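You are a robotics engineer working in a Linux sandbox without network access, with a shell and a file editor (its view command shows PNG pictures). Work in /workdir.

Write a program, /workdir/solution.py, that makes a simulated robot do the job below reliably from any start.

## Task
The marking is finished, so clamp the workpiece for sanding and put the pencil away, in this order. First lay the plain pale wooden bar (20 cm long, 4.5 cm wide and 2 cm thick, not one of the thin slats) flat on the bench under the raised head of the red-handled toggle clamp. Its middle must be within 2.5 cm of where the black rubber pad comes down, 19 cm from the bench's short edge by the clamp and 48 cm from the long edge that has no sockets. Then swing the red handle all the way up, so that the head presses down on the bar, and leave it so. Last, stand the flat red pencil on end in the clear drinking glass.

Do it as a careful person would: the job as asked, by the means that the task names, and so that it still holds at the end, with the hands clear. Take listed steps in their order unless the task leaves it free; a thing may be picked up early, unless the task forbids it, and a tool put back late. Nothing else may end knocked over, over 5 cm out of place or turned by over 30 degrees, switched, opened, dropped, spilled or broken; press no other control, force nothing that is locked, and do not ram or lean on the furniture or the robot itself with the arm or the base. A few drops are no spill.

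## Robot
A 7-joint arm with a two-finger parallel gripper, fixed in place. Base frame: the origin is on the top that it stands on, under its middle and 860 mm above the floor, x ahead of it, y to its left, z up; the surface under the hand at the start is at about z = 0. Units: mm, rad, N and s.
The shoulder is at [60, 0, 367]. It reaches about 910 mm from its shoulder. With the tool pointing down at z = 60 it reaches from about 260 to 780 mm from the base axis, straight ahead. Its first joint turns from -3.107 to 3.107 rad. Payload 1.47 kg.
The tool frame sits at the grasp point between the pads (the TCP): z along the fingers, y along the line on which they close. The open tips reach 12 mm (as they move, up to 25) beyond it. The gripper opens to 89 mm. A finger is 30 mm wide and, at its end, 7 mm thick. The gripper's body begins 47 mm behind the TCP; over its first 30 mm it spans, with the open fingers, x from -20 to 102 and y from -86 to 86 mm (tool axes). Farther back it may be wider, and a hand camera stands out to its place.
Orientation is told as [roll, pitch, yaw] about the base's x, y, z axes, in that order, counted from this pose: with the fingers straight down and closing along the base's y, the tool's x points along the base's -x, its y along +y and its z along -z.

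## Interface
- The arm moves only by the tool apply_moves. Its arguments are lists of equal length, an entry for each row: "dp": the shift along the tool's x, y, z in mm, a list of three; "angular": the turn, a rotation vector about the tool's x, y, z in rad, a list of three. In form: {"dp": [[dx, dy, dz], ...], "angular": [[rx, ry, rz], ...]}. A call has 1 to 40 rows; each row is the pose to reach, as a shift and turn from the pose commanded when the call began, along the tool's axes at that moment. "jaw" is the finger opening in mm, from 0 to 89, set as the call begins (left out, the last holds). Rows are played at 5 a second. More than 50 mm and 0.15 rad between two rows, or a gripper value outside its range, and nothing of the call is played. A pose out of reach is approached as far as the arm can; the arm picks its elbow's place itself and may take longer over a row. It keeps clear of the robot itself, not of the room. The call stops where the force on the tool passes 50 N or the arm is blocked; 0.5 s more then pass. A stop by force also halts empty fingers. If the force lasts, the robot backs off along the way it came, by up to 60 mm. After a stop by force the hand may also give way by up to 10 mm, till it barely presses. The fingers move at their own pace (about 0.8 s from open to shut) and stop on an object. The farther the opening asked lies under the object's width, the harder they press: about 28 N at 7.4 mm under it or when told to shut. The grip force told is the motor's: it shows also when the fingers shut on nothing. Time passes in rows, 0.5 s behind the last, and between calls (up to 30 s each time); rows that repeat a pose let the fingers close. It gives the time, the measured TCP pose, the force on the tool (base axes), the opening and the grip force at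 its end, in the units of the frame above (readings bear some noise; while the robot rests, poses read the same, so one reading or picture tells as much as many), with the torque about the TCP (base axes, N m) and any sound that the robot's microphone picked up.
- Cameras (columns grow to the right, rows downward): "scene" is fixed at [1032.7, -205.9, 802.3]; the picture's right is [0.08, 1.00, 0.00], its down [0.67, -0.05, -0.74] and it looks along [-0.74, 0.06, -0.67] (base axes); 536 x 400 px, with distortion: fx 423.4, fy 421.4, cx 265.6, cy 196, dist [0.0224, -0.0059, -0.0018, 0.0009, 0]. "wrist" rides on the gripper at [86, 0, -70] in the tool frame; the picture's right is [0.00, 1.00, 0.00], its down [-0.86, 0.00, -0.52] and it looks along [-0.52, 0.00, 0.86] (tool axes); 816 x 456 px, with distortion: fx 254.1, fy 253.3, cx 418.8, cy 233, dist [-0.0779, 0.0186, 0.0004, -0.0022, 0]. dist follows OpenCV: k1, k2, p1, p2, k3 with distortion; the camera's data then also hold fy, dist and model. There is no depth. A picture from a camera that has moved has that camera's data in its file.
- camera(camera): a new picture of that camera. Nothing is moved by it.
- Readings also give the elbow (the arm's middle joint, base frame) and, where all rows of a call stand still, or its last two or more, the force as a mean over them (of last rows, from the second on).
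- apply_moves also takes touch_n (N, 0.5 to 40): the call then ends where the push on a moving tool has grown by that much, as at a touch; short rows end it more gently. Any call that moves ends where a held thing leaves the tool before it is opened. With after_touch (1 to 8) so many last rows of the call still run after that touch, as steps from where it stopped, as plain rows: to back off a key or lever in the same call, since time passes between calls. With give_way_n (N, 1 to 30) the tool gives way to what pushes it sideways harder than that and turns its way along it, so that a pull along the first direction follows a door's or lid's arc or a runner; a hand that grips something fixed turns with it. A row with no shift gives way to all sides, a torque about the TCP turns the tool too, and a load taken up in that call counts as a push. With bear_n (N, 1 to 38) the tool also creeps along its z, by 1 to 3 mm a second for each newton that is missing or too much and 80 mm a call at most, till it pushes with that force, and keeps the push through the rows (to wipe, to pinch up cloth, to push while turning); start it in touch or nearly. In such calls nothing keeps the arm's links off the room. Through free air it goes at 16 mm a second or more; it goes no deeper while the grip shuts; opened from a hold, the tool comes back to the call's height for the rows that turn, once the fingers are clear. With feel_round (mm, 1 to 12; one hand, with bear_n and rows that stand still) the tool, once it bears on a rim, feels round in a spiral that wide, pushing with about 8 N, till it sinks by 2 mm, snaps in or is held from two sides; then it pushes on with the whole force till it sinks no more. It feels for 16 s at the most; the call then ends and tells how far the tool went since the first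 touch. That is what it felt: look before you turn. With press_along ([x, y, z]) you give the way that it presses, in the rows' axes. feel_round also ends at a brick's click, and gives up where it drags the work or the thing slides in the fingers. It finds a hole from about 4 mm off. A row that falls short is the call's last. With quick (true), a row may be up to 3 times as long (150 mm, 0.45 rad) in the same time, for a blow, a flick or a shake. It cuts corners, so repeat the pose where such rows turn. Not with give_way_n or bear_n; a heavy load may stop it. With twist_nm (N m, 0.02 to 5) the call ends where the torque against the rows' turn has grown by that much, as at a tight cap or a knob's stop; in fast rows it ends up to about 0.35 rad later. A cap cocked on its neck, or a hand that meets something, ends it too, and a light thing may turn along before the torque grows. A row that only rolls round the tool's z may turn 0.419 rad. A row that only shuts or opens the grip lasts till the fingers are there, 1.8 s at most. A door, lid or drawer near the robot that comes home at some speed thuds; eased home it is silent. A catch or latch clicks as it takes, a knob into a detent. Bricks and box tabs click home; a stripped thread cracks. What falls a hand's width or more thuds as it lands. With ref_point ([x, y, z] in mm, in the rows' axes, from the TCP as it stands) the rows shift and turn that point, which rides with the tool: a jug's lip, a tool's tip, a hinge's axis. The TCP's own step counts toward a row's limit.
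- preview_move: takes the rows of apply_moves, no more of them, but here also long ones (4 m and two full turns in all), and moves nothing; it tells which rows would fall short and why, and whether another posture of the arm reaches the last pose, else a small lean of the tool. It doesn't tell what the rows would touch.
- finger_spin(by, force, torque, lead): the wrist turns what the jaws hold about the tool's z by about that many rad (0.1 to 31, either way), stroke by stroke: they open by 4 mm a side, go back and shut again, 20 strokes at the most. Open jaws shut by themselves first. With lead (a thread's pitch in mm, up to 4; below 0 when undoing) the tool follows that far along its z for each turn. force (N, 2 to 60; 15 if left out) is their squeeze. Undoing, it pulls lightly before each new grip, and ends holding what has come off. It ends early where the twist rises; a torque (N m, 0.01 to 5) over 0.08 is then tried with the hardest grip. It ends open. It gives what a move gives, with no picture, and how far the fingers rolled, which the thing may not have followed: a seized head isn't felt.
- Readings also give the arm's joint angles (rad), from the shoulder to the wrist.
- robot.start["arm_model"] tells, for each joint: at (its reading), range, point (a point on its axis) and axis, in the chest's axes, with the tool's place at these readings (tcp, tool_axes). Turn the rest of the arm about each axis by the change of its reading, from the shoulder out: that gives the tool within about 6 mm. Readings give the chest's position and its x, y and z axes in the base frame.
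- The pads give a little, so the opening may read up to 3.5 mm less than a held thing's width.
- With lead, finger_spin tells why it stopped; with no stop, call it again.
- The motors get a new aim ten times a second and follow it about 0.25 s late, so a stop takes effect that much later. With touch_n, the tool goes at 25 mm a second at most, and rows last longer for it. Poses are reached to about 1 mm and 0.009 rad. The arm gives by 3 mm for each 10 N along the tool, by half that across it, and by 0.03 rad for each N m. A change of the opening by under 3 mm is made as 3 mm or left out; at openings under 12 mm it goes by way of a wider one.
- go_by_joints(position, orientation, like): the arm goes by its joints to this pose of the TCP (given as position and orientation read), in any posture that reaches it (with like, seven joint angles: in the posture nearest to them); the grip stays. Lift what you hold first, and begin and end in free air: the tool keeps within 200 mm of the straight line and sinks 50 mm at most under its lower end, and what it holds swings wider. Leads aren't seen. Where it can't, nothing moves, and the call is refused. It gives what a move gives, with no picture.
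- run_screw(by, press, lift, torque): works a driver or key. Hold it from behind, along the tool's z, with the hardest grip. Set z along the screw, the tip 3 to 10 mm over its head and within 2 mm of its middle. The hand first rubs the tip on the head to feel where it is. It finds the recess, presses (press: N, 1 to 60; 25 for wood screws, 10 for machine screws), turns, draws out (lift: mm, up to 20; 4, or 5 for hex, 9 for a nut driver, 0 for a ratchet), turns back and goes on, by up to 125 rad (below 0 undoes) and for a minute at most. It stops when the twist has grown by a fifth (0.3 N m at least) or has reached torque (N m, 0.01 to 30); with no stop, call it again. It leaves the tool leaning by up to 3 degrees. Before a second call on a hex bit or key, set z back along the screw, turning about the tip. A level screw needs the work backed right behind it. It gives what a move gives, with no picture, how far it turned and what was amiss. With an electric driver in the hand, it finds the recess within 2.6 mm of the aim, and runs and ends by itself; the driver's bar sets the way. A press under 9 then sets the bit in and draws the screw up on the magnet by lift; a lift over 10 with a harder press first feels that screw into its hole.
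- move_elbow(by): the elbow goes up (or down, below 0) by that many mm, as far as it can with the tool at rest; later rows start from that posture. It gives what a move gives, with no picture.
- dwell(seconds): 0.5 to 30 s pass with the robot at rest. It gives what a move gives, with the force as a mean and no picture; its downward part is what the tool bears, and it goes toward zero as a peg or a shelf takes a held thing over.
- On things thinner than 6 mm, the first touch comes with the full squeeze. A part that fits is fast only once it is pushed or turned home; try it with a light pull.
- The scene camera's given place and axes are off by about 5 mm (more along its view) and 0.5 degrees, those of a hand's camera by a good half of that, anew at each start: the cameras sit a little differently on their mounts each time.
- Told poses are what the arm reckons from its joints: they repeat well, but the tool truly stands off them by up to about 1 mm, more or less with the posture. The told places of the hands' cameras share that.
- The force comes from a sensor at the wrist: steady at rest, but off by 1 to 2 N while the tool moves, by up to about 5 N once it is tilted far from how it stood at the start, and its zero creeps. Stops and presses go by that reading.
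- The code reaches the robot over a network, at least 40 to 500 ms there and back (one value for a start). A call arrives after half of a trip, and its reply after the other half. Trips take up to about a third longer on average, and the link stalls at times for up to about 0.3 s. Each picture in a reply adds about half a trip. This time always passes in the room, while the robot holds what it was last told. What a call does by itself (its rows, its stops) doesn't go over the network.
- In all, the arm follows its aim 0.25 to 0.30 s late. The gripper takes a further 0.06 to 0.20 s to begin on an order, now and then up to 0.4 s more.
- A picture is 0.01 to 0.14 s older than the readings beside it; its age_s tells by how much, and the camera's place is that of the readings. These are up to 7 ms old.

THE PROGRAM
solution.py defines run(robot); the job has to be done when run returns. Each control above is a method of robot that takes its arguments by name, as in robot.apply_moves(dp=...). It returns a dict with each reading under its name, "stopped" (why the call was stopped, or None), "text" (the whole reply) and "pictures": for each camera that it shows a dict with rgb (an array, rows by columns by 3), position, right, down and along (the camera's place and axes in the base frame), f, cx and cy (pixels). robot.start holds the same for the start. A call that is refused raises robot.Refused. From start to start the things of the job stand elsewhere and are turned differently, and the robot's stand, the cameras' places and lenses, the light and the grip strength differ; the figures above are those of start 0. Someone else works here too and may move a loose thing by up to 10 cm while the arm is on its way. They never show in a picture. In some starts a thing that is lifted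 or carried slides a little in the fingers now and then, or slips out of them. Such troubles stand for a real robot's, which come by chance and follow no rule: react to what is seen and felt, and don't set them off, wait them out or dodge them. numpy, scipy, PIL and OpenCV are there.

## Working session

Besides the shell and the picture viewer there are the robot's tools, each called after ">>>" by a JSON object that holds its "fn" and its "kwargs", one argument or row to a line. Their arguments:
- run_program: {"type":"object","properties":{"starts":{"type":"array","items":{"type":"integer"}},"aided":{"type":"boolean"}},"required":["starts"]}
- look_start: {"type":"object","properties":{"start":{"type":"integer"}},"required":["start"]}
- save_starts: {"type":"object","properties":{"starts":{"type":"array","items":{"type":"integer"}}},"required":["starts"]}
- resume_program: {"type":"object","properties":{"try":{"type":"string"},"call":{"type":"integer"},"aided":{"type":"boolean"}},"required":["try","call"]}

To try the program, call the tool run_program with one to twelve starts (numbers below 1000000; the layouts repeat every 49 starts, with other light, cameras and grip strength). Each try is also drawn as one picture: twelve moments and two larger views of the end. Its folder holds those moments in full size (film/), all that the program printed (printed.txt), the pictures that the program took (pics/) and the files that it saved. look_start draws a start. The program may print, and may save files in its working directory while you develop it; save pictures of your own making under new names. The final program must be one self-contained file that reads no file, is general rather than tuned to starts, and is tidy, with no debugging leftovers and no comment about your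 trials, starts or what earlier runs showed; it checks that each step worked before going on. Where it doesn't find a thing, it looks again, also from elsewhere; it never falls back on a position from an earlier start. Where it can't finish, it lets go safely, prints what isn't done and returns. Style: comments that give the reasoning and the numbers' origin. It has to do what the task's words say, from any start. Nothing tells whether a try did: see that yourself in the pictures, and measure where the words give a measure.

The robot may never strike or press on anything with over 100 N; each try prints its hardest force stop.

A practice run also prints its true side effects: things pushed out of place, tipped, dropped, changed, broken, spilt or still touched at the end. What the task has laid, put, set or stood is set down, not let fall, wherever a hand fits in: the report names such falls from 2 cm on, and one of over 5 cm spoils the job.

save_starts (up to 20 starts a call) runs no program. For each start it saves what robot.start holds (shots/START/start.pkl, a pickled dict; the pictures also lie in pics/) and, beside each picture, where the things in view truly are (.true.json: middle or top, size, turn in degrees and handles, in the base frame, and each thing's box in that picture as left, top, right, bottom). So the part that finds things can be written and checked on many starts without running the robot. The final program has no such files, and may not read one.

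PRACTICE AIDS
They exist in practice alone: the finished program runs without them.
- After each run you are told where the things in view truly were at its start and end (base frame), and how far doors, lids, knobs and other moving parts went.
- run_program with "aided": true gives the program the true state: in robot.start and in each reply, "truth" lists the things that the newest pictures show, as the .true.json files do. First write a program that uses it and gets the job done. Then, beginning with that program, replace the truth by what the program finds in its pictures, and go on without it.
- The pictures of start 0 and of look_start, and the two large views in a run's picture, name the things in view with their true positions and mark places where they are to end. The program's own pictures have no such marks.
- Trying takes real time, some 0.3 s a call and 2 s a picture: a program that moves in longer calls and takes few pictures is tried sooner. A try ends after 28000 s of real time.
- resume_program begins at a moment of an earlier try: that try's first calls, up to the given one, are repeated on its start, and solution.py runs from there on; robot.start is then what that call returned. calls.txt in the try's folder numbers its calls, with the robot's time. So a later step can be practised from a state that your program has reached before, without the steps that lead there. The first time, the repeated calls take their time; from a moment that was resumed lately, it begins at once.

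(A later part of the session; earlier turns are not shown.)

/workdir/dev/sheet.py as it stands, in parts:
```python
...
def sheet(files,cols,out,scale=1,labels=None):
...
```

```bash
cd /workdir; cat runs/007_start8/log.txt | cut -c1-230 | head -150; ls runs/007_start8 | head -50
```

```text
  #1 find_things/set_jaw apply t=0.8 p=[305.2, -375.5, 361.6] F=[0.1, 0.0, -0.2] w=88.9 q=[-1.0, -0.1, 0.0, 2.0, 0.0, 1.2, 2.1]  
  #2 find_things/survey/begin/travel go_by t=3.1 p=[298.0, -354.5, 374.7] F=[-0.3, -0.3, 0.0] w=88.9 q=[-1.0, -0.4, 0.0, 2.3, 0.1, 0.9, 1.0]  
  #3 find_things/survey/begin/travel go_by t=5.2 p=[276.5, -336.2, 379.7] F=[0.3, -0.1, 0.2] w=88.9 q=[-1.1, -0.6, 0.1, 2.7, 0.1, 0.6, -0.1]  
  #4 find_things/survey/look PIC v000 wrist
  #5 find_things/survey/look PIC v001 scene
  #6 find_things/survey/begin/travel go_by t=6.9 p=[358.8, -254.5, 343.9] F=[0.2, -0.1, -0.1] w=88.9 q=[-0.8, -0.6, 0.1, 2.7, 0.1, 0.6, -0.1]  
  #7 find_things/survey/begin/travel go_by t=8.8 p=[460.2, 0.4, 380.6] F=[0.0, -0.2, -0.5] w=88.9 q=[-0.1, -0.6, 0.1, 2.7, 0.1, 0.6, -0.1]  
  #8 find_things/survey/look PIC v002 wrist
  #9 find_things/survey/begin/travel go_by t=10.4 p=[410.7, 192.0, 379.6] F=[0.0, 0.0, -1.1] w=88.9 q=[0.4, -0.6, 0.1, 2.7, 0.1, 0.6, -0.1]  
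  #10 find_things/survey/begin/travel go_by t=12.0 p=[275.8, 337.0, 379.6] F=[0.0, -0.1, -0.2] w=88.9 q=[0.9, -0.6, 0.1, 2.6, 0.2, 0.6, -0.1]  
  #11 find_things/survey/look PIC v003 wrist
  #12 find_things/survey/look PIC v004 scene
  #13 find_things/look_down_on/begin/travel go_by t=14.6 p=[396.3, 150.3, 312.0] F=[0.2, -0.1, -0.4] w=88.9 q=[0.3, -0.6, 0.1, 2.7, 0.0, 0.7, 0.6]  
  #14 find_things/look_down_on/begin/travel go_by t=16.3 p=[382.9, -60.0, 254.7] F=[0.3, 0.0, 0.2] w=88.9 q=[-0.2, -0.5, 0.1, 2.7, -0.2, 0.8, 1.4]  
  #15 find_things/look_down_on/begin/travel go_by t=18.2 p=[253.9, -207.1, 209.8] F=[0.3, 0.0, 0.1] w=88.9 q=[-0.7, -0.4, 0.0, 2.8, -0.3, 0.9, 2.2]  
  #16 find_things/look_down_on/look PIC v005 wrist
  #17 find_things/look_down_on/begin/travel go_by t=21.2 p=[215.3, -228.0, 206.0] F=[0.6, 0.2, 0.1] w=88.9 q=[-0.9, -0.4, -0.0, 2.8, -0.1, 0.9, 0.7]  
  #18 find_things/look_down_on/begin/travel go_by t=23.7 p=[179.6, -249.7, 205.3] F=[0.0, -0.2, -0.1] w=88.9 q=[-1.2, -0.4, -0.0, 2.8, 0.1, 0.9, -0.7]  
  #19 find_things/look_down_on/begin/travel go_by t=26.2 p=[141.7, -272.4, 209.7] F=[0.0, 0.2, -0.7] w=88.9 q=[-1.4, -0.4, -0.0, 2.8, 0.3, 0.9, -2.2]  
  #20 find_things/look_down_on/look PIC v006 wrist
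  #21 lay_bar/locate/look_down_on/begin/travel go_by t=28.2 p=[290.0, -226.6, 223.8] F=[0.1, -0.2, -0.5] w=88.9 q=[-0.8, -0.3, -0.1, 2.6, 0.3, 0.9, -2.1]  
  #22 lay_bar/locate/look_down_on/begin/travel go_by t=29.6 p=[408.3, -96.9, 233.8] F=[0.7, 0.2, -0.2] w=88.9 q=[-0.4, -0.1, 0.0, 2.5, 0.3, 0.9, -2.2]  
  #23 lay_bar/locate/look_down_on/begin/travel go_by t=31.9 p=[448.8, 91.9, 239.8] F=[-0.1, 0.0, -0.3] w=88.9 q=[-0.1, -0.0, 0.2, 2.3, 0.3, 1.0, -2.2] like [0.1, -0.0, 0.0, 2.3, 0.3, 1.0, -2.2] 
  #24 lay_bar/locate/look_down_on/look PIC v007 wrist
  #25 lay_bar/check_glass/look PIC v008 scene
  #26 lay_bar/check_glass/look PIC v009 wrist
  #27 lay_bar/pick/set_jaw apply t=36.8 p=[448.8, 93.0, 239.8] F=[-0.1, -0.2, -0.1] w=66.1 q=[-0.1, -0.0, 0.2, 2.3, 0.3, 1.0, -2.2]  
  #28 lay_bar/pick/begin/travel go_by t=39.8 p=[457.5, 92.7, 181.6] F=[-0.1, 0.2, 0.0] w=66.1 q=[-0.1, 0.1, 0.2, 2.4, 0.1, 0.7, -0.5]  
  #29 lay_bar/pick/begin/travel go_by t=42.5 p=[458.1, 106.4, 128.7] F=[-0.1, -0.3, 0.0] w=66.1 q=[0.2, 0.2, 0.1, 2.5, -0.0, 0.5, 1.1]  
  #31 lay_bar/pick apply t=43.5 p=[459.1, 106.3, 130.2] F=[0.2, -0.1, -0.1] w=66.1 q=[0.2, 0.2, 0.1, 2.5, -0.0, 0.5, 1.1]  
  #32 lay_bar/pick/look PIC v010 wrist
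  #33 lay_bar/pick apply t=45.4 p=[457.8, 107.2, 64.7] F=[0.3, -0.1, -0.2] w=66.1 q=[0.2, 0.4, 0.1, 2.4, -0.1, 0.3, 1.1]  
  #34 lay_bar/pick/look PIC v011 wrist
  #35 lay_bar/pick apply t=46.8 p=[459.4, 106.7, 47.6] F=[-0.4, 0.0, -0.1] w=66.1 q=[0.2, 0.5, 0.1, 2.4, -0.1, 0.3, 1.1]  
  #36 lay_bar/pick/feel_down apply t=50.7 p=[459.4, 106.8, 19.7] F=[-0.4, 0.4, 0.6] w=66.1 q=[0.2, 0.6, 0.0, 2.4, -0.1, 0.2, 1.1]  stopped in row 16: the force on the tool changed by as much as was ask
  #37 lay_bar/pick apply t=51.6 p=[458.4, 106.6, 24.1] F=[0.1, -0.4, -0.2] w=66.1 q=[0.2, 0.5, 0.0, 2.4, -0.1, 0.2, 1.1]  
  #38 lay_bar/pick/set_jaw apply t=53.6 p=[458.9, 106.7, 24.4] F=[0.1, -0.7, 1.0] w=44.8 q=[0.2, 0.5, 0.0, 2.4, -0.1, 0.2, 1.1]  
  #39 lay_bar apply t=55.3 p=[458.2, 106.3, 53.9] F=[-0.1, -0.2, -1.1] w=44.8 q=[0.2, 0.4, 0.1, 2.4, -0.1, 0.3, 1.1]  
  #40 lay_bar apply t=71.2 p=[298.5, -226.0, 52.5] F=[0.4, 0.0, -1.2] w=44.8 q=[-0.8, 0.3, 0.0, 2.7, -0.1, 0.1, 0.1]  
  #41 lay_bar/put_down/feel_down apply t=75.2 p=[299.2, -226.4, 24.6] F=[0.3, -0.1, -0.8] w=44.8 q=[-0.8, 0.4, 0.0, 2.7, -0.1, 0.0, 0.1]  stopped in row 17: the force on the tool changed by as much as was ask
  #42 lay_bar/put_down/set_jaw apply t=76.5 p=[299.0, -226.1, 24.5] F=[-0.1, 0.3, -0.2] w=64.4 q=[-0.8, 0.4, 0.0, 2.7, -0.1, 0.0, 0.1]  
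  #44 lay_bar/back_off apply t=78.9 p=[328.2, -254.1, 127.2] F=[0.2, -0.1, -0.1] w=64.4 q=[-0.9, 0.1, 0.1, 2.6, -0.0, 0.4, 0.0]  
  #45 lay_bar/inspect_clamp/look_down_on/begin/travel go_by t=81.3 p=[311.6, -213.7, 181.2] F=[0.5, -0.3, -0.3] w=64.4 q=[-0.8, -0.2, 0.1, 2.7, -0.1, 0.7, 1.1]  
  #46 lay_bar/inspect_clamp/look_down_on/begin/travel go_by t=83.3 p=[275.3, -186.3, 230.3] F=[0.5, 0.0, -0.2] w=64.4 q=[-0.7, -0.4, 0.1, 2.7, -0.2, 1.0, 2.2]  
  #47 lay_bar/inspect_clamp/look_down_on/look PIC v012 wrist
  #48 shut_clamp/swing_handle/set_jaw apply t=84.9 p=[275.5, -186.4, 230.3] F=[0.6, 0.2, 0.0] w=50.4 q=[-0.7, -0.4, 0.1, 2.7, -0.2, 1.0, 2.2]  
  #49 shut_clamp/swing_handle/begin/travel go_by t=88.8 p=[242.1, -227.8, 213.3] F=[0.4, 0.2, 0.0] w=50.4 q=[-0.9, -0.4, 0.0, 2.7, -0.2, 0.9, 0.8]  
  #50 shut_clamp/swing_handle/begin/travel go_by t=91.3 p=[197.9, -266.7, 199.7] F=[0.1, 0.2, 0.0] w=50.4 q=[-1.1, -0.3, 0.1, 2.8, -0.1, 0.7, -0.7]  
  #51 shut_clamp/swing_handle/begin/travel go_by t=93.8 p=[140.0, -298.0, 187.7] F=[0.4, -0.1, -0.2] w=50.4 q=[-1.3, -0.3, -0.0, 2.8, -0.0, 0.6, -2.1]  
  #53 shut_clamp/swing_handle apply t=95.2 p=[140.4, -298.3, 147.1] F=[0.1, 0.0, -0.2] w=50.4 q=[-1.3, -0.1, -0.0, 2.8, -0.0, 0.5, -2.1]  
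  #54 shut_clamp/swing_handle apply t=97.5 p=[140.2, -297.9, 107.2] F=[-0.2, 0.3, 0.4] w=50.4 q=[-1.3, 0.0, -0.0, 2.8, -0.0, 0.3, -2.1]  
  #55 shut_clamp/swing_handle/set_jaw apply t=99.0 p=[140.5, -298.0, 107.1] F=[1.5, -0.4, 0.0] w=17.8 q=[-1.3, 0.0, -0.0, 2.8, 0.0, 0.3, -2.1]  
  #56 shut_clamp/swing_handle apply t=102.9 p=[201.0, -237.2, 146.7] F=[0.8, -5.7, -1.3] w=17.8 q=[-1.0, 0.1, 0.6, 2.7, -1.1, 1.1, -0.3]  
  #57 shut_clamp/swing_handle/set_jaw apply t=104.6 p=[200.9, -237.2, 146.7] F=[0.6, -0.1, 0.4] w=49.7 q=[-1.0, 0.1, 0.6, 2.7, -1.1, 1.1, -0.3]  
  #58 shut_clamp/swing_handle apply t=106.5 p=[247.8, -188.2, 193.2] F=[0.6, 0.3, 0.1] w=49.7 q=[-0.9, 0.0, 0.7, 2.6, -0.8, 1.3, -0.4]  
  #59 shut_clamp/swing_handle/inspect_clamp/look_down_on/begin/travel go_by t=109.2 p=[241.9, -197.4, 204.5] F=[0.4, 0.4, 0.3] w=49.7 q=[-0.7, -0.1, 0.4, 2.7, -0.6, 1.2, 1.0]  
  #60 shut_clamp/swing_handle/inspect_clamp/look_down_on/begin/travel go_by t=111.6 p=[253.5, -198.6, 216.7] F=[0.1, 0.0, 0.2] w=49.7 q=[-0.5, -0.3, 0.0, 2.7, -0.5, 1.1, 2.5]  
  #61 shut_clamp/swing_handle/inspect_clamp/look_down_on/look PIC v013 wrist
  #62 take_pencil/locate/look_down_on/begin/travel go_by t=114.4 p=[387.7, -51.8, 227.0] F=[0.3, 0.0, -0.2] w=49.7 q=[0.1, -0.1, 0.0, 2.5, -0.4, 1.1, 2.3]  
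  #63 take_pencil/locate/look_down_on/begin/travel go_by t=116.0 p=[407.0, 172.1, 234.2] F=[0.2, 0.1, -0.5] w=49.7 q=[0.3, -0.0, 0.3, 2.3, -0.4, 1.0, 2.2] like [0.6, -0.0, 0.0, 2.3, -0.4, 1.0, 2.2] 
  #64 take_pencil/locate/look_down_on/begin/travel go_by t=118.0 p=[276.9, 387.4, 238.2] F=[0.3, 0.0, -0.2] w=49.7 q=[1.2, 0.1, 0.0, 2.2, -0.4, 1.0, 2.1]  
  #65 take_pencil/locate/look_down_on/begin/travel go_by t=119.7 p=[19.9, 498.0, 240.4] F=[0.5, -0.3, -0.4] w=49.7 q=[1.7, 0.2, 0.0, 2.0, -0.3, 1.0, 2.0]  
  #66 take_pencil/locate/look_down_on/look PIC v014 wrist
  #67 take_pencil/locate/look_down_on/begin/travel go_by t=121.6 p=[255.7, 349.3, 251.4] F=[-0.4, -1.1, -0.8] w=49.7 q=[1.4, -0.1, -0.2, 2.3, -0.3, 1.0, 2.1] like [1.2, -0.1, 0.0, 2.3, -0.3, 1.0, 2.1] 
  #68 take_pencil/locate/look_down_on/begin/travel go_by t=124.1 p=[330.1, 135.9, 240.3] F=[0.2, 0.2, -0.2] w=49.7 q=[0.6, -0.3, -0.0, 2.6, -0.3, 1.0, 2.3]  
  #69 take_pencil/locate/look_down_on/look PIC v015 wrist
  #70 take_pencil/pick/set_jaw apply t=126.1 p=[330.1, 135.9, 240.2] F=[0.1, 0.2, -0.2] w=33.6 q=[0.6, -0.3, -0.0, 2.6, -0.3, 1.0, 2.3]  
  #71 take_pencil/pick/begin/travel go_by t=128.9 p=[337.5, 91.3, 199.8] F=[0.1, 0.4, 0.3] w=33.6 q=[0.2, -0.2, 0.1, 2.6, -0.0, 1.0, 0.7]  
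  #72 take_pencil/pick/begin/travel go_by t=131.6 p=[343.7, 57.5, 164.0] F=[0.4, 0.3, 0.0] w=33.6 q=[0.0, 0.0, 0.0, 2.5, 0.2, 1.0, -1.0] like [-0.2, 0.0, 0.3, 2.5, 0.2, 1.0, -1.0] 
  #73 take_pencil/pick/begin/travel go_by t=134.4 p=[358.4, 29.7, 139.0] F=[0.3, 0.4, 0.0] w=33.6 q=[-0.5, 0.2, 0.4, 2.5, 0.4, 1.0, -2.7]  
  #75 take_pencil/pick apply t=135.4 p=[358.2, 30.9, 137.9] F=[0.4, 0.0, 0.1] w=33.6 q=[-0.5, 0.2, 0.4, 2.5, 0.4, 1.0, -2.7]  
  #76 take_pencil/pick/look PIC v016 wrist
  #77 take_pencil/pick apply t=137.3 p=[360.0, 29.2, 73.9] F=[0.7, 0.2, -0.6] w=33.6 q=[-0.5, 0.4, 0.3, 2.5, 0.4, 0.8, -2.7]  
  #78 take_pencil/pick/look PIC v017 wrist
  #79 take_pencil/pick apply t=138.7 p=[358.1, 30.8, 56.6] F=[0.6, 0.3, 0.0] w=33.6 q=[-0.5, 0.4, 0.3, 2.5, 0.4, 0.7, -2.7]  
  #80 take_pencil/pick/feel_down apply t=142.6 p=[358.3, 30.5, 28.9] F=[0.2, -0.1, 0.4] w=33.6 q=[-0.5, 0.5, 0.3, 2.4, 0.4, 0.7, -2.7]  stopped in row 16: the force on the tool changed by as much as was ask
  #81 take_pencil/pick apply t=143.4 p=[358.5, 30.4, 30.0] F=[0.6, 0.3, 0.0] w=33.6 q=[-0.5, 0.5, 0.3, 2.4, 0.4, 0.7, -2.7]  
  #82 take_pencil/pick/set_jaw apply t=144.7 p=[358.5, 30.4, 30.0] F=[0.6, 0.2, -0.2] w=0.0 q=[-0.5, 0.5, 0.3, 2.4, 0.4, 0.7, -2.7]  
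  #83 take_pencil/pick/set_jaw apply t=146.0 p=[358.4, 30.7, 30.7] F=[0.3, 0.3, -0.1] w=33.9 q=[-0.5, 0.5, 0.3, 2.5, 0.4, 0.7, -2.7]  
take_pencil: the fingers didn't close on the pencil
  #85 recover/back_off apply t=148.4 p=[358.5, 30.9, 140.4] F=[0.5, 0.2, 0.1] w=33.9 q=[-0.6, 0.2, 0.4, 2.5, 0.4, 1.0, -2.7]  
  #86 take_pencil/locate/look_down_on/begin/travel go_by t=150.1 p=[380.5, 192.0, 165.4] F=[0.8, 0.2, -0.2] w=33.9 q=[-0.0, 0.2, 0.3, 2.3, 0.4, 1.0, -2.5]  
  #87 take_pencil/locate/look_down_on/begin/travel go_by t=152.4 p=[304.3, 367.0, 194.1] F=[0.3, 0.5, 0.3] w=33.9 q=[0.5, 0.3, 0.3, 2.1, 0.5, 1.1, -2.3]  
  #88 take_pencil/locate/look_down_on/begin/travel go_by t=153.8 p=[126.0, 498.7, 226.8] F=[0.6, 0.8, 0.3] w=33.9 q=[1.0, 0.4, 0.3, 1.9, 0.5, 1.1, -2.1]  
  #89 take_pencil/locate/look_down_on/look PIC v018 wrist
  #90 take_pencil/locate/look_down_on/begin/travel go_by t=156.6 p=[348.0, 276.5, 230.8] F=[0.3, 0.3, 0.0] w=33.9 q=[0.5, 0.1, 0.1, 2.2, 0.5, 1.1, -2.3]  
  #91 take_pencil/locate/look_down_on/begin/travel go_by t=158.9 p=[349.7, 37.3, 226.2] F=[0.6, 0.1, -0.1] w=33.9 q=[-0.1, -0.2, -0.0, 2.6, 0.4, 1.1, -2.5]  
  #92 take_pencil/locate/look_down_on/look PIC v019 wrist
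  #93 take_pencil/pick/set_jaw apply t=161.3 p=[349.7, 37.3, 226.2] F=[0.5, 0.0, 0.0] w=33.9 q=[-0.1, -0.2, -0.0, 2.6, 0.4, 1.1, -2.5]  
  #94 take_pencil/pick/begin/travel go_by t=162.6 p=[328.3, 37.4, 175.1] F=[0.6, 0.1, 0.1] w=33.9 q=[-0.5, -0.1, 0.3, 2.6, 0.5, 1.0, -2.6]  
  #95 take_pencil/pick/begin/travel go_by t=163.9 p=[303.9, 50.6, 138.0] F=[0.5, 0.1, -0.2] w=33.9 q=[-0.5, 0.0, 0.3, 2.7, 0.5, 0.9, -2.8] like [-0.9, 0.0, 0.8, 2.7, 0.5, 0.9, -2.7] 
  #97 take_pencil/pick apply t=164.9 p=[305.2, 50.6, 139.5] F=[0.7, 0.1, -0.2] w=33.9 q=[-0.5, 0.0, 0.3, 2.7, 0.5, 1.0, -2.7]  
  #98 take_pencil/pick/look PIC v020 wrist
  #99 take_pencil/pick apply t=167.0 p=[304.6, 50.0, 73.2] F=[0.5, 0.2, -0.2] w=33.9 q=[-0.4, 0.3, 0.3, 2.7, 0.6, 0.7, -2.8]  
  #100 take_pencil/pick/look PIC v021 wrist
  #101 take_pencil/pick apply t=168.3 p=[303.9, 49.9, 56.5] F=[0.7, 0.0, -0.5] w=33.9 q=[-0.4, 0.3, 0.3, 2.7, 0.6, 0.7, -2.8]  
  #102 take_pencil/pick/feel_down apply t=172.2 p=[304.2, 50.0, 28.9] F=[0.4, 0.0, 0.4] w=33.9 q=[-0.4, 0.5, 0.3, 2.6, 0.6, 0.6, -2.9]  stopped in row 16: the force on the tool changed by as much as was ask
  #103 take_pencil/pick apply t=173.1 p=[303.9, 50.0, 29.6] F=[0.4, 0.2, -0.1] w=33.9 q=[-0.4, 0.5, 0.3, 2.6, 0.6, 0.6, -2.9]  
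  #104 take_pencil/pick/set_jaw apply t=174.4 p=[303.8, 50.0, 29.6] F=[0.3, 0.3, 0.0] w=14.0 q=[-0.4, 0.5, 0.3, 2.6, 0.6, 0.6, -2.9]  
  #105 take_pencil apply t=175.9 p=[303.7, 49.9, 50.2] F=[0.7, 0.0, -0.6] w=14.0 q=[-0.4, 0.4, 0.3, 2.6, 0.6, 0.6, -2.8]  
  #106 take_pencil/look PIC v022 wrist
  #107 take_pencil apply t=178.0 p=[304.2, 50.0, 140.5] F=[0.4, 0.1, 0.0] w=0.0 q=[-0.5, 0.0, 0.3, 2.7, 0.5, 1.0, -2.7]  stopped in row 6: the held thing left the tool; the commanded pose is 
take_pencil: stopped in row 6: the held thing left the tool; the commanded pose is now the measured one
  #108 recover/set_jaw apply t=179.3 p=[304.2, 49.9, 140.3] F=[0.4, -0.1, 0.0] w=33.9 q=[-0.5, 0.0, 0.3, 2.7, 0.5, 1.0, -2.7]  
  #109 take_pencil/locate/look_down_on/begin/travel go_by t=181.8 p=[342.6, 191.4, 167.9] F=[0.6, 0.5, -0.4] w=33.9 q=[0.1, 0.1, 0.3, 2.4, 0.5, 1.0, -2.6]  
  #110 take_pencil/locate/look_down_on/begin/travel go_by t=183.3 p=[285.0, 360.9, 197.6] F=[0.1, -0.2, 0.1] w=33.9 q=[0.6, 0.2, 0.2, 2.2, 0.5, 1.1, -2.4]  
  #111 take_pencil/locate/look_down_on/begin/travel go_by t=184.8 p=[124.9, 499.0, 226.8] F=[0.5, 0.5, 0.5] w=33.9 q=[1.1, 0.4, 0.1, 1.9, 0.5, 1.1, -2.2]  
  #112 take_pencil/locate/look_down_on/look PIC v023 wrist
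  #113 take_pencil/locate/look_down_on/begin/travel go_by t=187.7 p=[319.4, 270.8, 243.4] F=[0.4, 0.4, 0.3] w=33.9 q=[0.6, -0.0, 0.0, 2.3, 0.5, 1.1, -2.3]  
  #114 take_pencil/locate/look_down_on/begin/travel go_by t=190.0 p=[296.2, 57.1, 226.2] F=[0.2, 0.0, -0.4] w=33.9 q=[-0.1, -0.4, -0.0, 2.7, 0.4, 1.2, -2.5]  
  #115 take_pencil/locate/look_down_on/look PIC v024 wrist
  #116 take_pencil/pick/set_jaw apply t=191.6 p=[296.1, 57.2, 226.2] F=[0.4, 0.2, -0.3] w=33.9 q=[-0.1, -0.4, -0.0, 2.7, 0.4, 1.2, -2.5]  
  #117 take_pencil/pick/begin/travel go_by t=192.9 p=[302.1, 40.8, 176.8] F=[0.2, 0.4, -0.4] w=33.9 q=[-0.4, -0.2, 0.3, 2.7, 0.5, 1.1, -2.6]  
  #118 take_pencil/pick/begin/travel go_by t=194.2 p=[306.1, 50.7, 138.4] F=[0.5, 0.0, -0.3] w=33.9 q=[-0.7, 0.0, 0.6, 2.7, 0.5, 0.9, -2.7]  
  #120 take_pencil/pick apply t=195.2 p=[305.2, 50.3, 138.7] F=[0.1, 0.0, -0.1] w=33.9 q=[-0.7, 0.0, 0.6, 2.7, 0.5, 0.9, -2.7]  
  #121 take_pencil/pick/look PIC v025 wrist
  #122 take_pencil/pick apply t=197.1 p=[305.6, 50.2, 73.6] F=[0.4, 0.1, 0.1] w=33.9 q=[-0.7, 0.3, 0.6, 2.7, 0.4, 0.7, -2.7]  
  #123 take_pencil/pick/look PIC v026 wrist
  #124 take_pencil/pick apply t=198.4 p=[305.6, 50.3, 56.7] F=[0.7, 0.4, -0.7] w=33.9 q=[-0.7, 0.4, 0.6, 2.7, 0.4, 0.6, -2.7]  
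  #125 take_pencil/pick/feel_down apply t=202.4 p=[305.8, 49.8, 28.9] F=[0.4, -0.1, 0.2] w=33.9 q=[-0.7, 0.5, 0.5, 2.6, 0.4, 0.5, -2.7]  stopped in row 16: the force on the tool changed by as much as was ask
  #126 take_pencil/pick apply t=203.3 p=[305.4, 50.0, 30.2] F=[0.6, 0.1, -0.4] w=33.9 q=[-0.7, 0.5, 0.5, 2.6, 0.4, 0.5, -2.7]  
  #127 take_pencil/pick/set_jaw apply t=204.5 p=[305.3, 50.0, 30.2] F=[-0.2, 0.1, 0.1] w=14.0 q=[-0.7, 0.5, 0.5, 2.6, 0.4, 0.5, -2.7]  
  #128 take_pencil apply t=206.2 p=[305.2, 49.8, 50.1] F=[0.3, 0.1, -0.3] w=14.0 q=[-0.7, 0.4, 0.6, 2.7, 0.4, 0.6, -2.7]  
  #129 take_pencil/look PIC v027 wrist
  #130 take_pencil apply t=208.3 p=[305.2, 50.7, 140.2] F=[0.6, 0.3, -0.4] w=14.0 q=[-0.8, 0.0, 0.7, 2.7, 0.5, 1.0, -2.7]  
  #131 stand_pencil/begin/travel go_by t=210.1 p=[357.3, 111.8, 163.1] F=[0.1, -0.1, -0.4] w=14.0 q=[-0.5, 0.0, 0.9, 2.5, 0.1, 0.9, -2.4] like [-0.2, 0.0, 0.5, 2.5, 0.1, 0.9, -2.4] 
  #132 stand_pencil/begin/travel go_by t=212.8 p=[392.7, 256.6, 221.5] F=[0.1, 0.4, -0.6] w=14.0 q=[-0.3, 0.0, 1.0, 2.4, -0.4, 0.8, -2.0] like [0.3, 0.0, 0.4, 2.4, -0.4, 0.8, -2.0] 
  #133 stand_pencil/begin/travel go_by t=215.0 p=[312.3, 458.7, 315.8] F=[0.4, -0.3, -1.4] w=14.0 q=[0.6, 0.0, 0.6, 2.2, -0.9, 0.7, -1.6] like [0.9, 0.0, 0.3, 2.2, -0.9, 0.7, -1.6] 
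  #134 stand_pencil/begin/travel go_by t=216.8 p=[88.5, 501.2, 252.5] F=[0.5, 0.1, -0.7] w=14.0 q=[1.3, 0.0, 0.4, 2.4, -1.3, 0.6, -1.2] like [1.5, 0.0, 0.2, 2.4, -1.3, 0.6, -1.2] 
  #136 stand_pencil/look PIC v028 wrist
  #137 stand_pencil apply t=218.1 p=[88.9, 501.2, 243.1] F=[0.5, -0.2, -1.1] w=14.0 q=[1.3, 0.1, 0.4, 2.4, -1.3, 0.6, -1.2]  
  #138 stand_pencil/feel_down apply t=226.8 p=[89.3, 501.9, 163.8] F=[0.4, -0.2, -1.0] w=14.0 q=[1.3, 0.3, 0.4, 2.3, -1.7, 0.6, -0.8]  
  #139 stand_pencil/feel_down apply t=230.4 p=[87.6, 500.9, 139.4] F=[0.2, -0.5, -1.0] w=14.0 q=[1.3, 0.4, 0.4, 2.3, -1.7, 0.7, -0.8]  stopped in row 15: the force on the tool changed by as much as was ask
  #140 stand_pencil/set_jaw apply t=231.7 p=[88.7, 501.2, 139.3] F=[0.4, -0.2, -1.1] w=33.9 q=[1.3, 0.4, 0.4, 2.3, -1.7, 0.7, -0.8]  
  #141 stand_pencil apply t=235.0 p=[55.0, 468.1, 190.7] F=[0.5, -0.1, -1.0] w=33.9 q=[1.3, 0.1, 0.4, 2.5, -1.5, 0.6, -0.9]  
  #142 stand_pencil/inspect_glass/look PIC v029 wrist
  #143 stand_pencil/inspect_glass/look_down_on/begin/travel go_by t=237.3 p=[126.5, 438.1, 238.0] F=[0.3, -0.2, -0.4] w=33.9 q=[1.2, -0.0, 0.4, 2.4, -0.6, 0.7, -0.9]  
  #144 stand_pencil/inspect_glass/look_down_on/begin/travel go_by t=239.1 p=[118.8, 443.1, 310.5] F=[0.1, 0.2, -0.2] w=33.9 q=[1.3, -0.2, 0.1, 2.4, 0.3, 0.8, -0.9]  
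  #145 stand_pencil/inspect_glass/look_down_on/look PIC v030 wrist
{'name': 'carpenter pencil', 'centre': [106.0, 517.0, 80.0], 'size': [145.0, 14.0, 7.0], 'yaw': 42.0, 'tilt': 67, 'foot_top_z': [12.0, 148.0]}
The job is done.
calls.txt
film
film.png
log.txt
pics
printed.txt
solution.py
start.pkl
v000.pkl
v001.pkl
v002.pkl
v003.pkl
v004.pkl
v005.pkl
v006.pkl
v007.pkl
v008.pkl
v009.pkl
v010.pkl
v011.pkl
v012.pkl
v013.pkl
v014.pkl
v015.pkl
v016.pkl
v017.pkl
v018.pkl
v019.pkl
v020.pkl
v021.pkl
v022.pkl
v023.pkl
v024.pkl
v025.pkl
v026.pkl
v027.pkl
v028.pkl
v029.pkl
v030.pkl
```

View /workdir/start0/pics/000_scene.png

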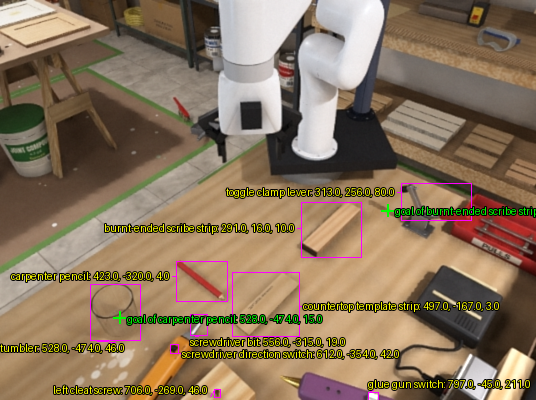

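```bash
cd /workdir/dev; cat > ds.py <<'E'
import pickle,glob,cv2,numpy as np
def loadv(f):
    d=pickle.load(open(f,'rb')); d['pic']['rgb']=cv2.imdecode(d['pic']['rgb'],1); d['file']=f; return d
def runviews(r): return [loadv(f) for f in sorted(glob.glob(f'/workdir/runs/{r}/v*.pkl'))]
E
python -c "
from ds import *; from sheet import sheet
V=runviews('007_start8')
idx=[0,2,3,5,6,7,10,11,12,13,14,15]
sheet([V[i]['pic']['rgb'][...,::-1].copy() for i in idx],3,'a.png',0.75,[f'{i} '+V[i]['stack'][-25:] for i in idx])
idx=[16,17,22,27,28,29,30,1,8]
sheet([V[i]['pic']['rgb'][...,::-1].copy() for i in idx],3,'b.png',0.75,[f'{i} '+V[i]['stack'][-25:] for i in idx])
"; grep -n "didn't" -B12 -A12 ../runs/007_start15/log.txt | cut -c1-200
```

```text
82-  #86 take_pencil/pick/set_jaw apply t=137.0 p=[457.4, 427.4, 226.4] F=[-0.4, 0.5, 0.5] w=34.1 q=[1.0, 0.5, -0.0, 1.8, -0.6, 1.0, 1.9]  
83-  #87 take_pencil/pick/begin/travel go_by t=139.1 p=[585.8, 476.9, 220.3] F=[0.0, 0.7, 0.3] w=34.1 q=[0.7, 0.6, -0.0, 1.7, -1.4, 0.1, 1.5]  
84-  #88 take_pencil/pick/begin/travel go_by t=141.9 p=[490.4, 358.7, 138.2] F=[0.1, 0.7, 0.4] w=34.1 q=[0.4, 0.8, -0.1, 1.6, -2.1, -0.7, 1.2]  
85-  #90 take_pencil/pick apply t=143.2 p=[490.3, 357.6, 139.7] F=[0.2, 0.5, 0.2] w=34.1 q=[0.4, 0.8, -0.1, 1.6, -2.1, -0.7, 1.2]  
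86-  #91 take_pencil/pick/look PIC v021 wrist
87-  #92 take_pencil/pick apply t=145.4 p=[490.5, 358.7, 73.3] F=[-0.2, 0.6, 0.3] w=34.1 q=[0.4, 0.9, -0.0, 1.6, -2.0, -0.6, 1.0]  
88-  #93 take_pencil/pick/look PIC v022 wrist
89-  #94 take_pencil/pick apply t=147.1 p=[490.6, 358.3, 56.6] F=[0.4, 0.7, 0.1] w=34.1 q=[0.3, 1.0, 0.0, 1.6, -2.1, -0.6, 1.0]  
90-  #95 take_pencil/pick/feel_down apply t=151.0 p=[490.0, 357.6, 29.1] F=[-0.2, 0.6, 0.8] w=34.1 q=[0.3, 1.1, 0.1, 1.6, -2.0, -0.6, 0.9]  stopped in row 16: the force on the tool changed by as much 
91-  #96 take_pencil/pick apply t=152.1 p=[490.2, 357.8, 30.0] F=[-0.3, 0.6, 0.4] w=34.1 q=[0.3, 1.1, 0.1, 1.6, -2.0, -0.6, 0.9]  
92-  #97 take_pencil/pick/set_jaw apply t=153.5 p=[490.1, 357.8, 29.9] F=[-0.2, 0.5, 0.4] w=0.0 q=[0.3, 1.1, 0.1, 1.6, -2.0, -0.6, 0.9]  
93-  #98 take_pencil/pick/set_jaw apply t=154.9 p=[490.1, 357.8, 29.9] F=[-0.3, 0.7, 0.4] w=34.1 q=[0.3, 1.1, 0.1, 1.6, -2.0, -0.6, 0.9]  
94:take_pencil: the fingers didn't close on the pencil
95-  #100 recover/back_off apply t=157.8 p=[489.8, 358.2, 140.3] F=[0.2, 0.5, 0.5] w=34.1 q=[0.4, 0.8, -0.1, 1.6, -2.1, -0.7, 1.2]  
96-  #101 take_pencil/locate/look_down_on/begin/travel go_by t=159.7 p=[268.8, 229.9, 226.0] F=[-0.1, 0.4, 0.6] w=34.1 q=[0.5, 0.3, -0.1, 2.1, -2.6, -1.1, 0.6]  
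97-  #102 take_pencil/locate/look_down_on/look PIC v023 wrist
98-  #103 take_pencil/locate/look_down_on/begin/travel go_by t=162.0 p=[387.5, 300.9, 219.3] F=[-0.3, 0.7, 0.3] w=34.1 q=[0.5, 0.5, -0.1, 1.8, -2.5, -1.0, 1.1]  
99-  #104 take_pencil/locate/look_down_on/begin/travel go_by t=163.6 p=[491.8, 369.0, 226.0] F=[-0.1, 0.7, 0.5] w=34.1 q=[0.5, 0.7, -0.1, 1.4, -2.4, -0.9, 1.6]  
100-  #105 take_pencil/locate/look_down_on/look PIC v024 wrist
101-  #106 take_pencil/pick/set_jaw apply t=165.5 p=[492.1, 368.7, 226.5] F=[-0.1, 0.5, 0.5] w=34.1 q=[0.5, 0.7, -0.1, 1.4, -2.4, -0.9, 1.6]  
102-  #107 take_pencil/pick/begin/travel go_by t=167.1 p=[435.5, 388.2, 138.0] F=[0.2, 0.8, 0.5] w=34.1 q=[0.4, 0.7, 0.0, 1.8, -2.0, -0.6, 1.1]  
103-  #109 take_pencil/pick apply t=168.4 p=[435.5, 388.2, 139.3] F=[0.1, 0.8, 0.2] w=34.1 q=[0.5, 0.7, 0.0, 1.8, -2.0, -0.6, 1.1]  
104-  #110 take_pencil/pick/look PIC v025 wrist
105-  #111 take_pencil/pick apply t=170.7 p=[435.4, 388.8, 73.1] F=[0.2, 0.0, 0.4] w=34.1 q=[0.3, 0.9, 0.1, 1.8, -1.9, -0.5, 0.9]  
106-  #112 take_pencil/pick/look PIC v026 wrist
```

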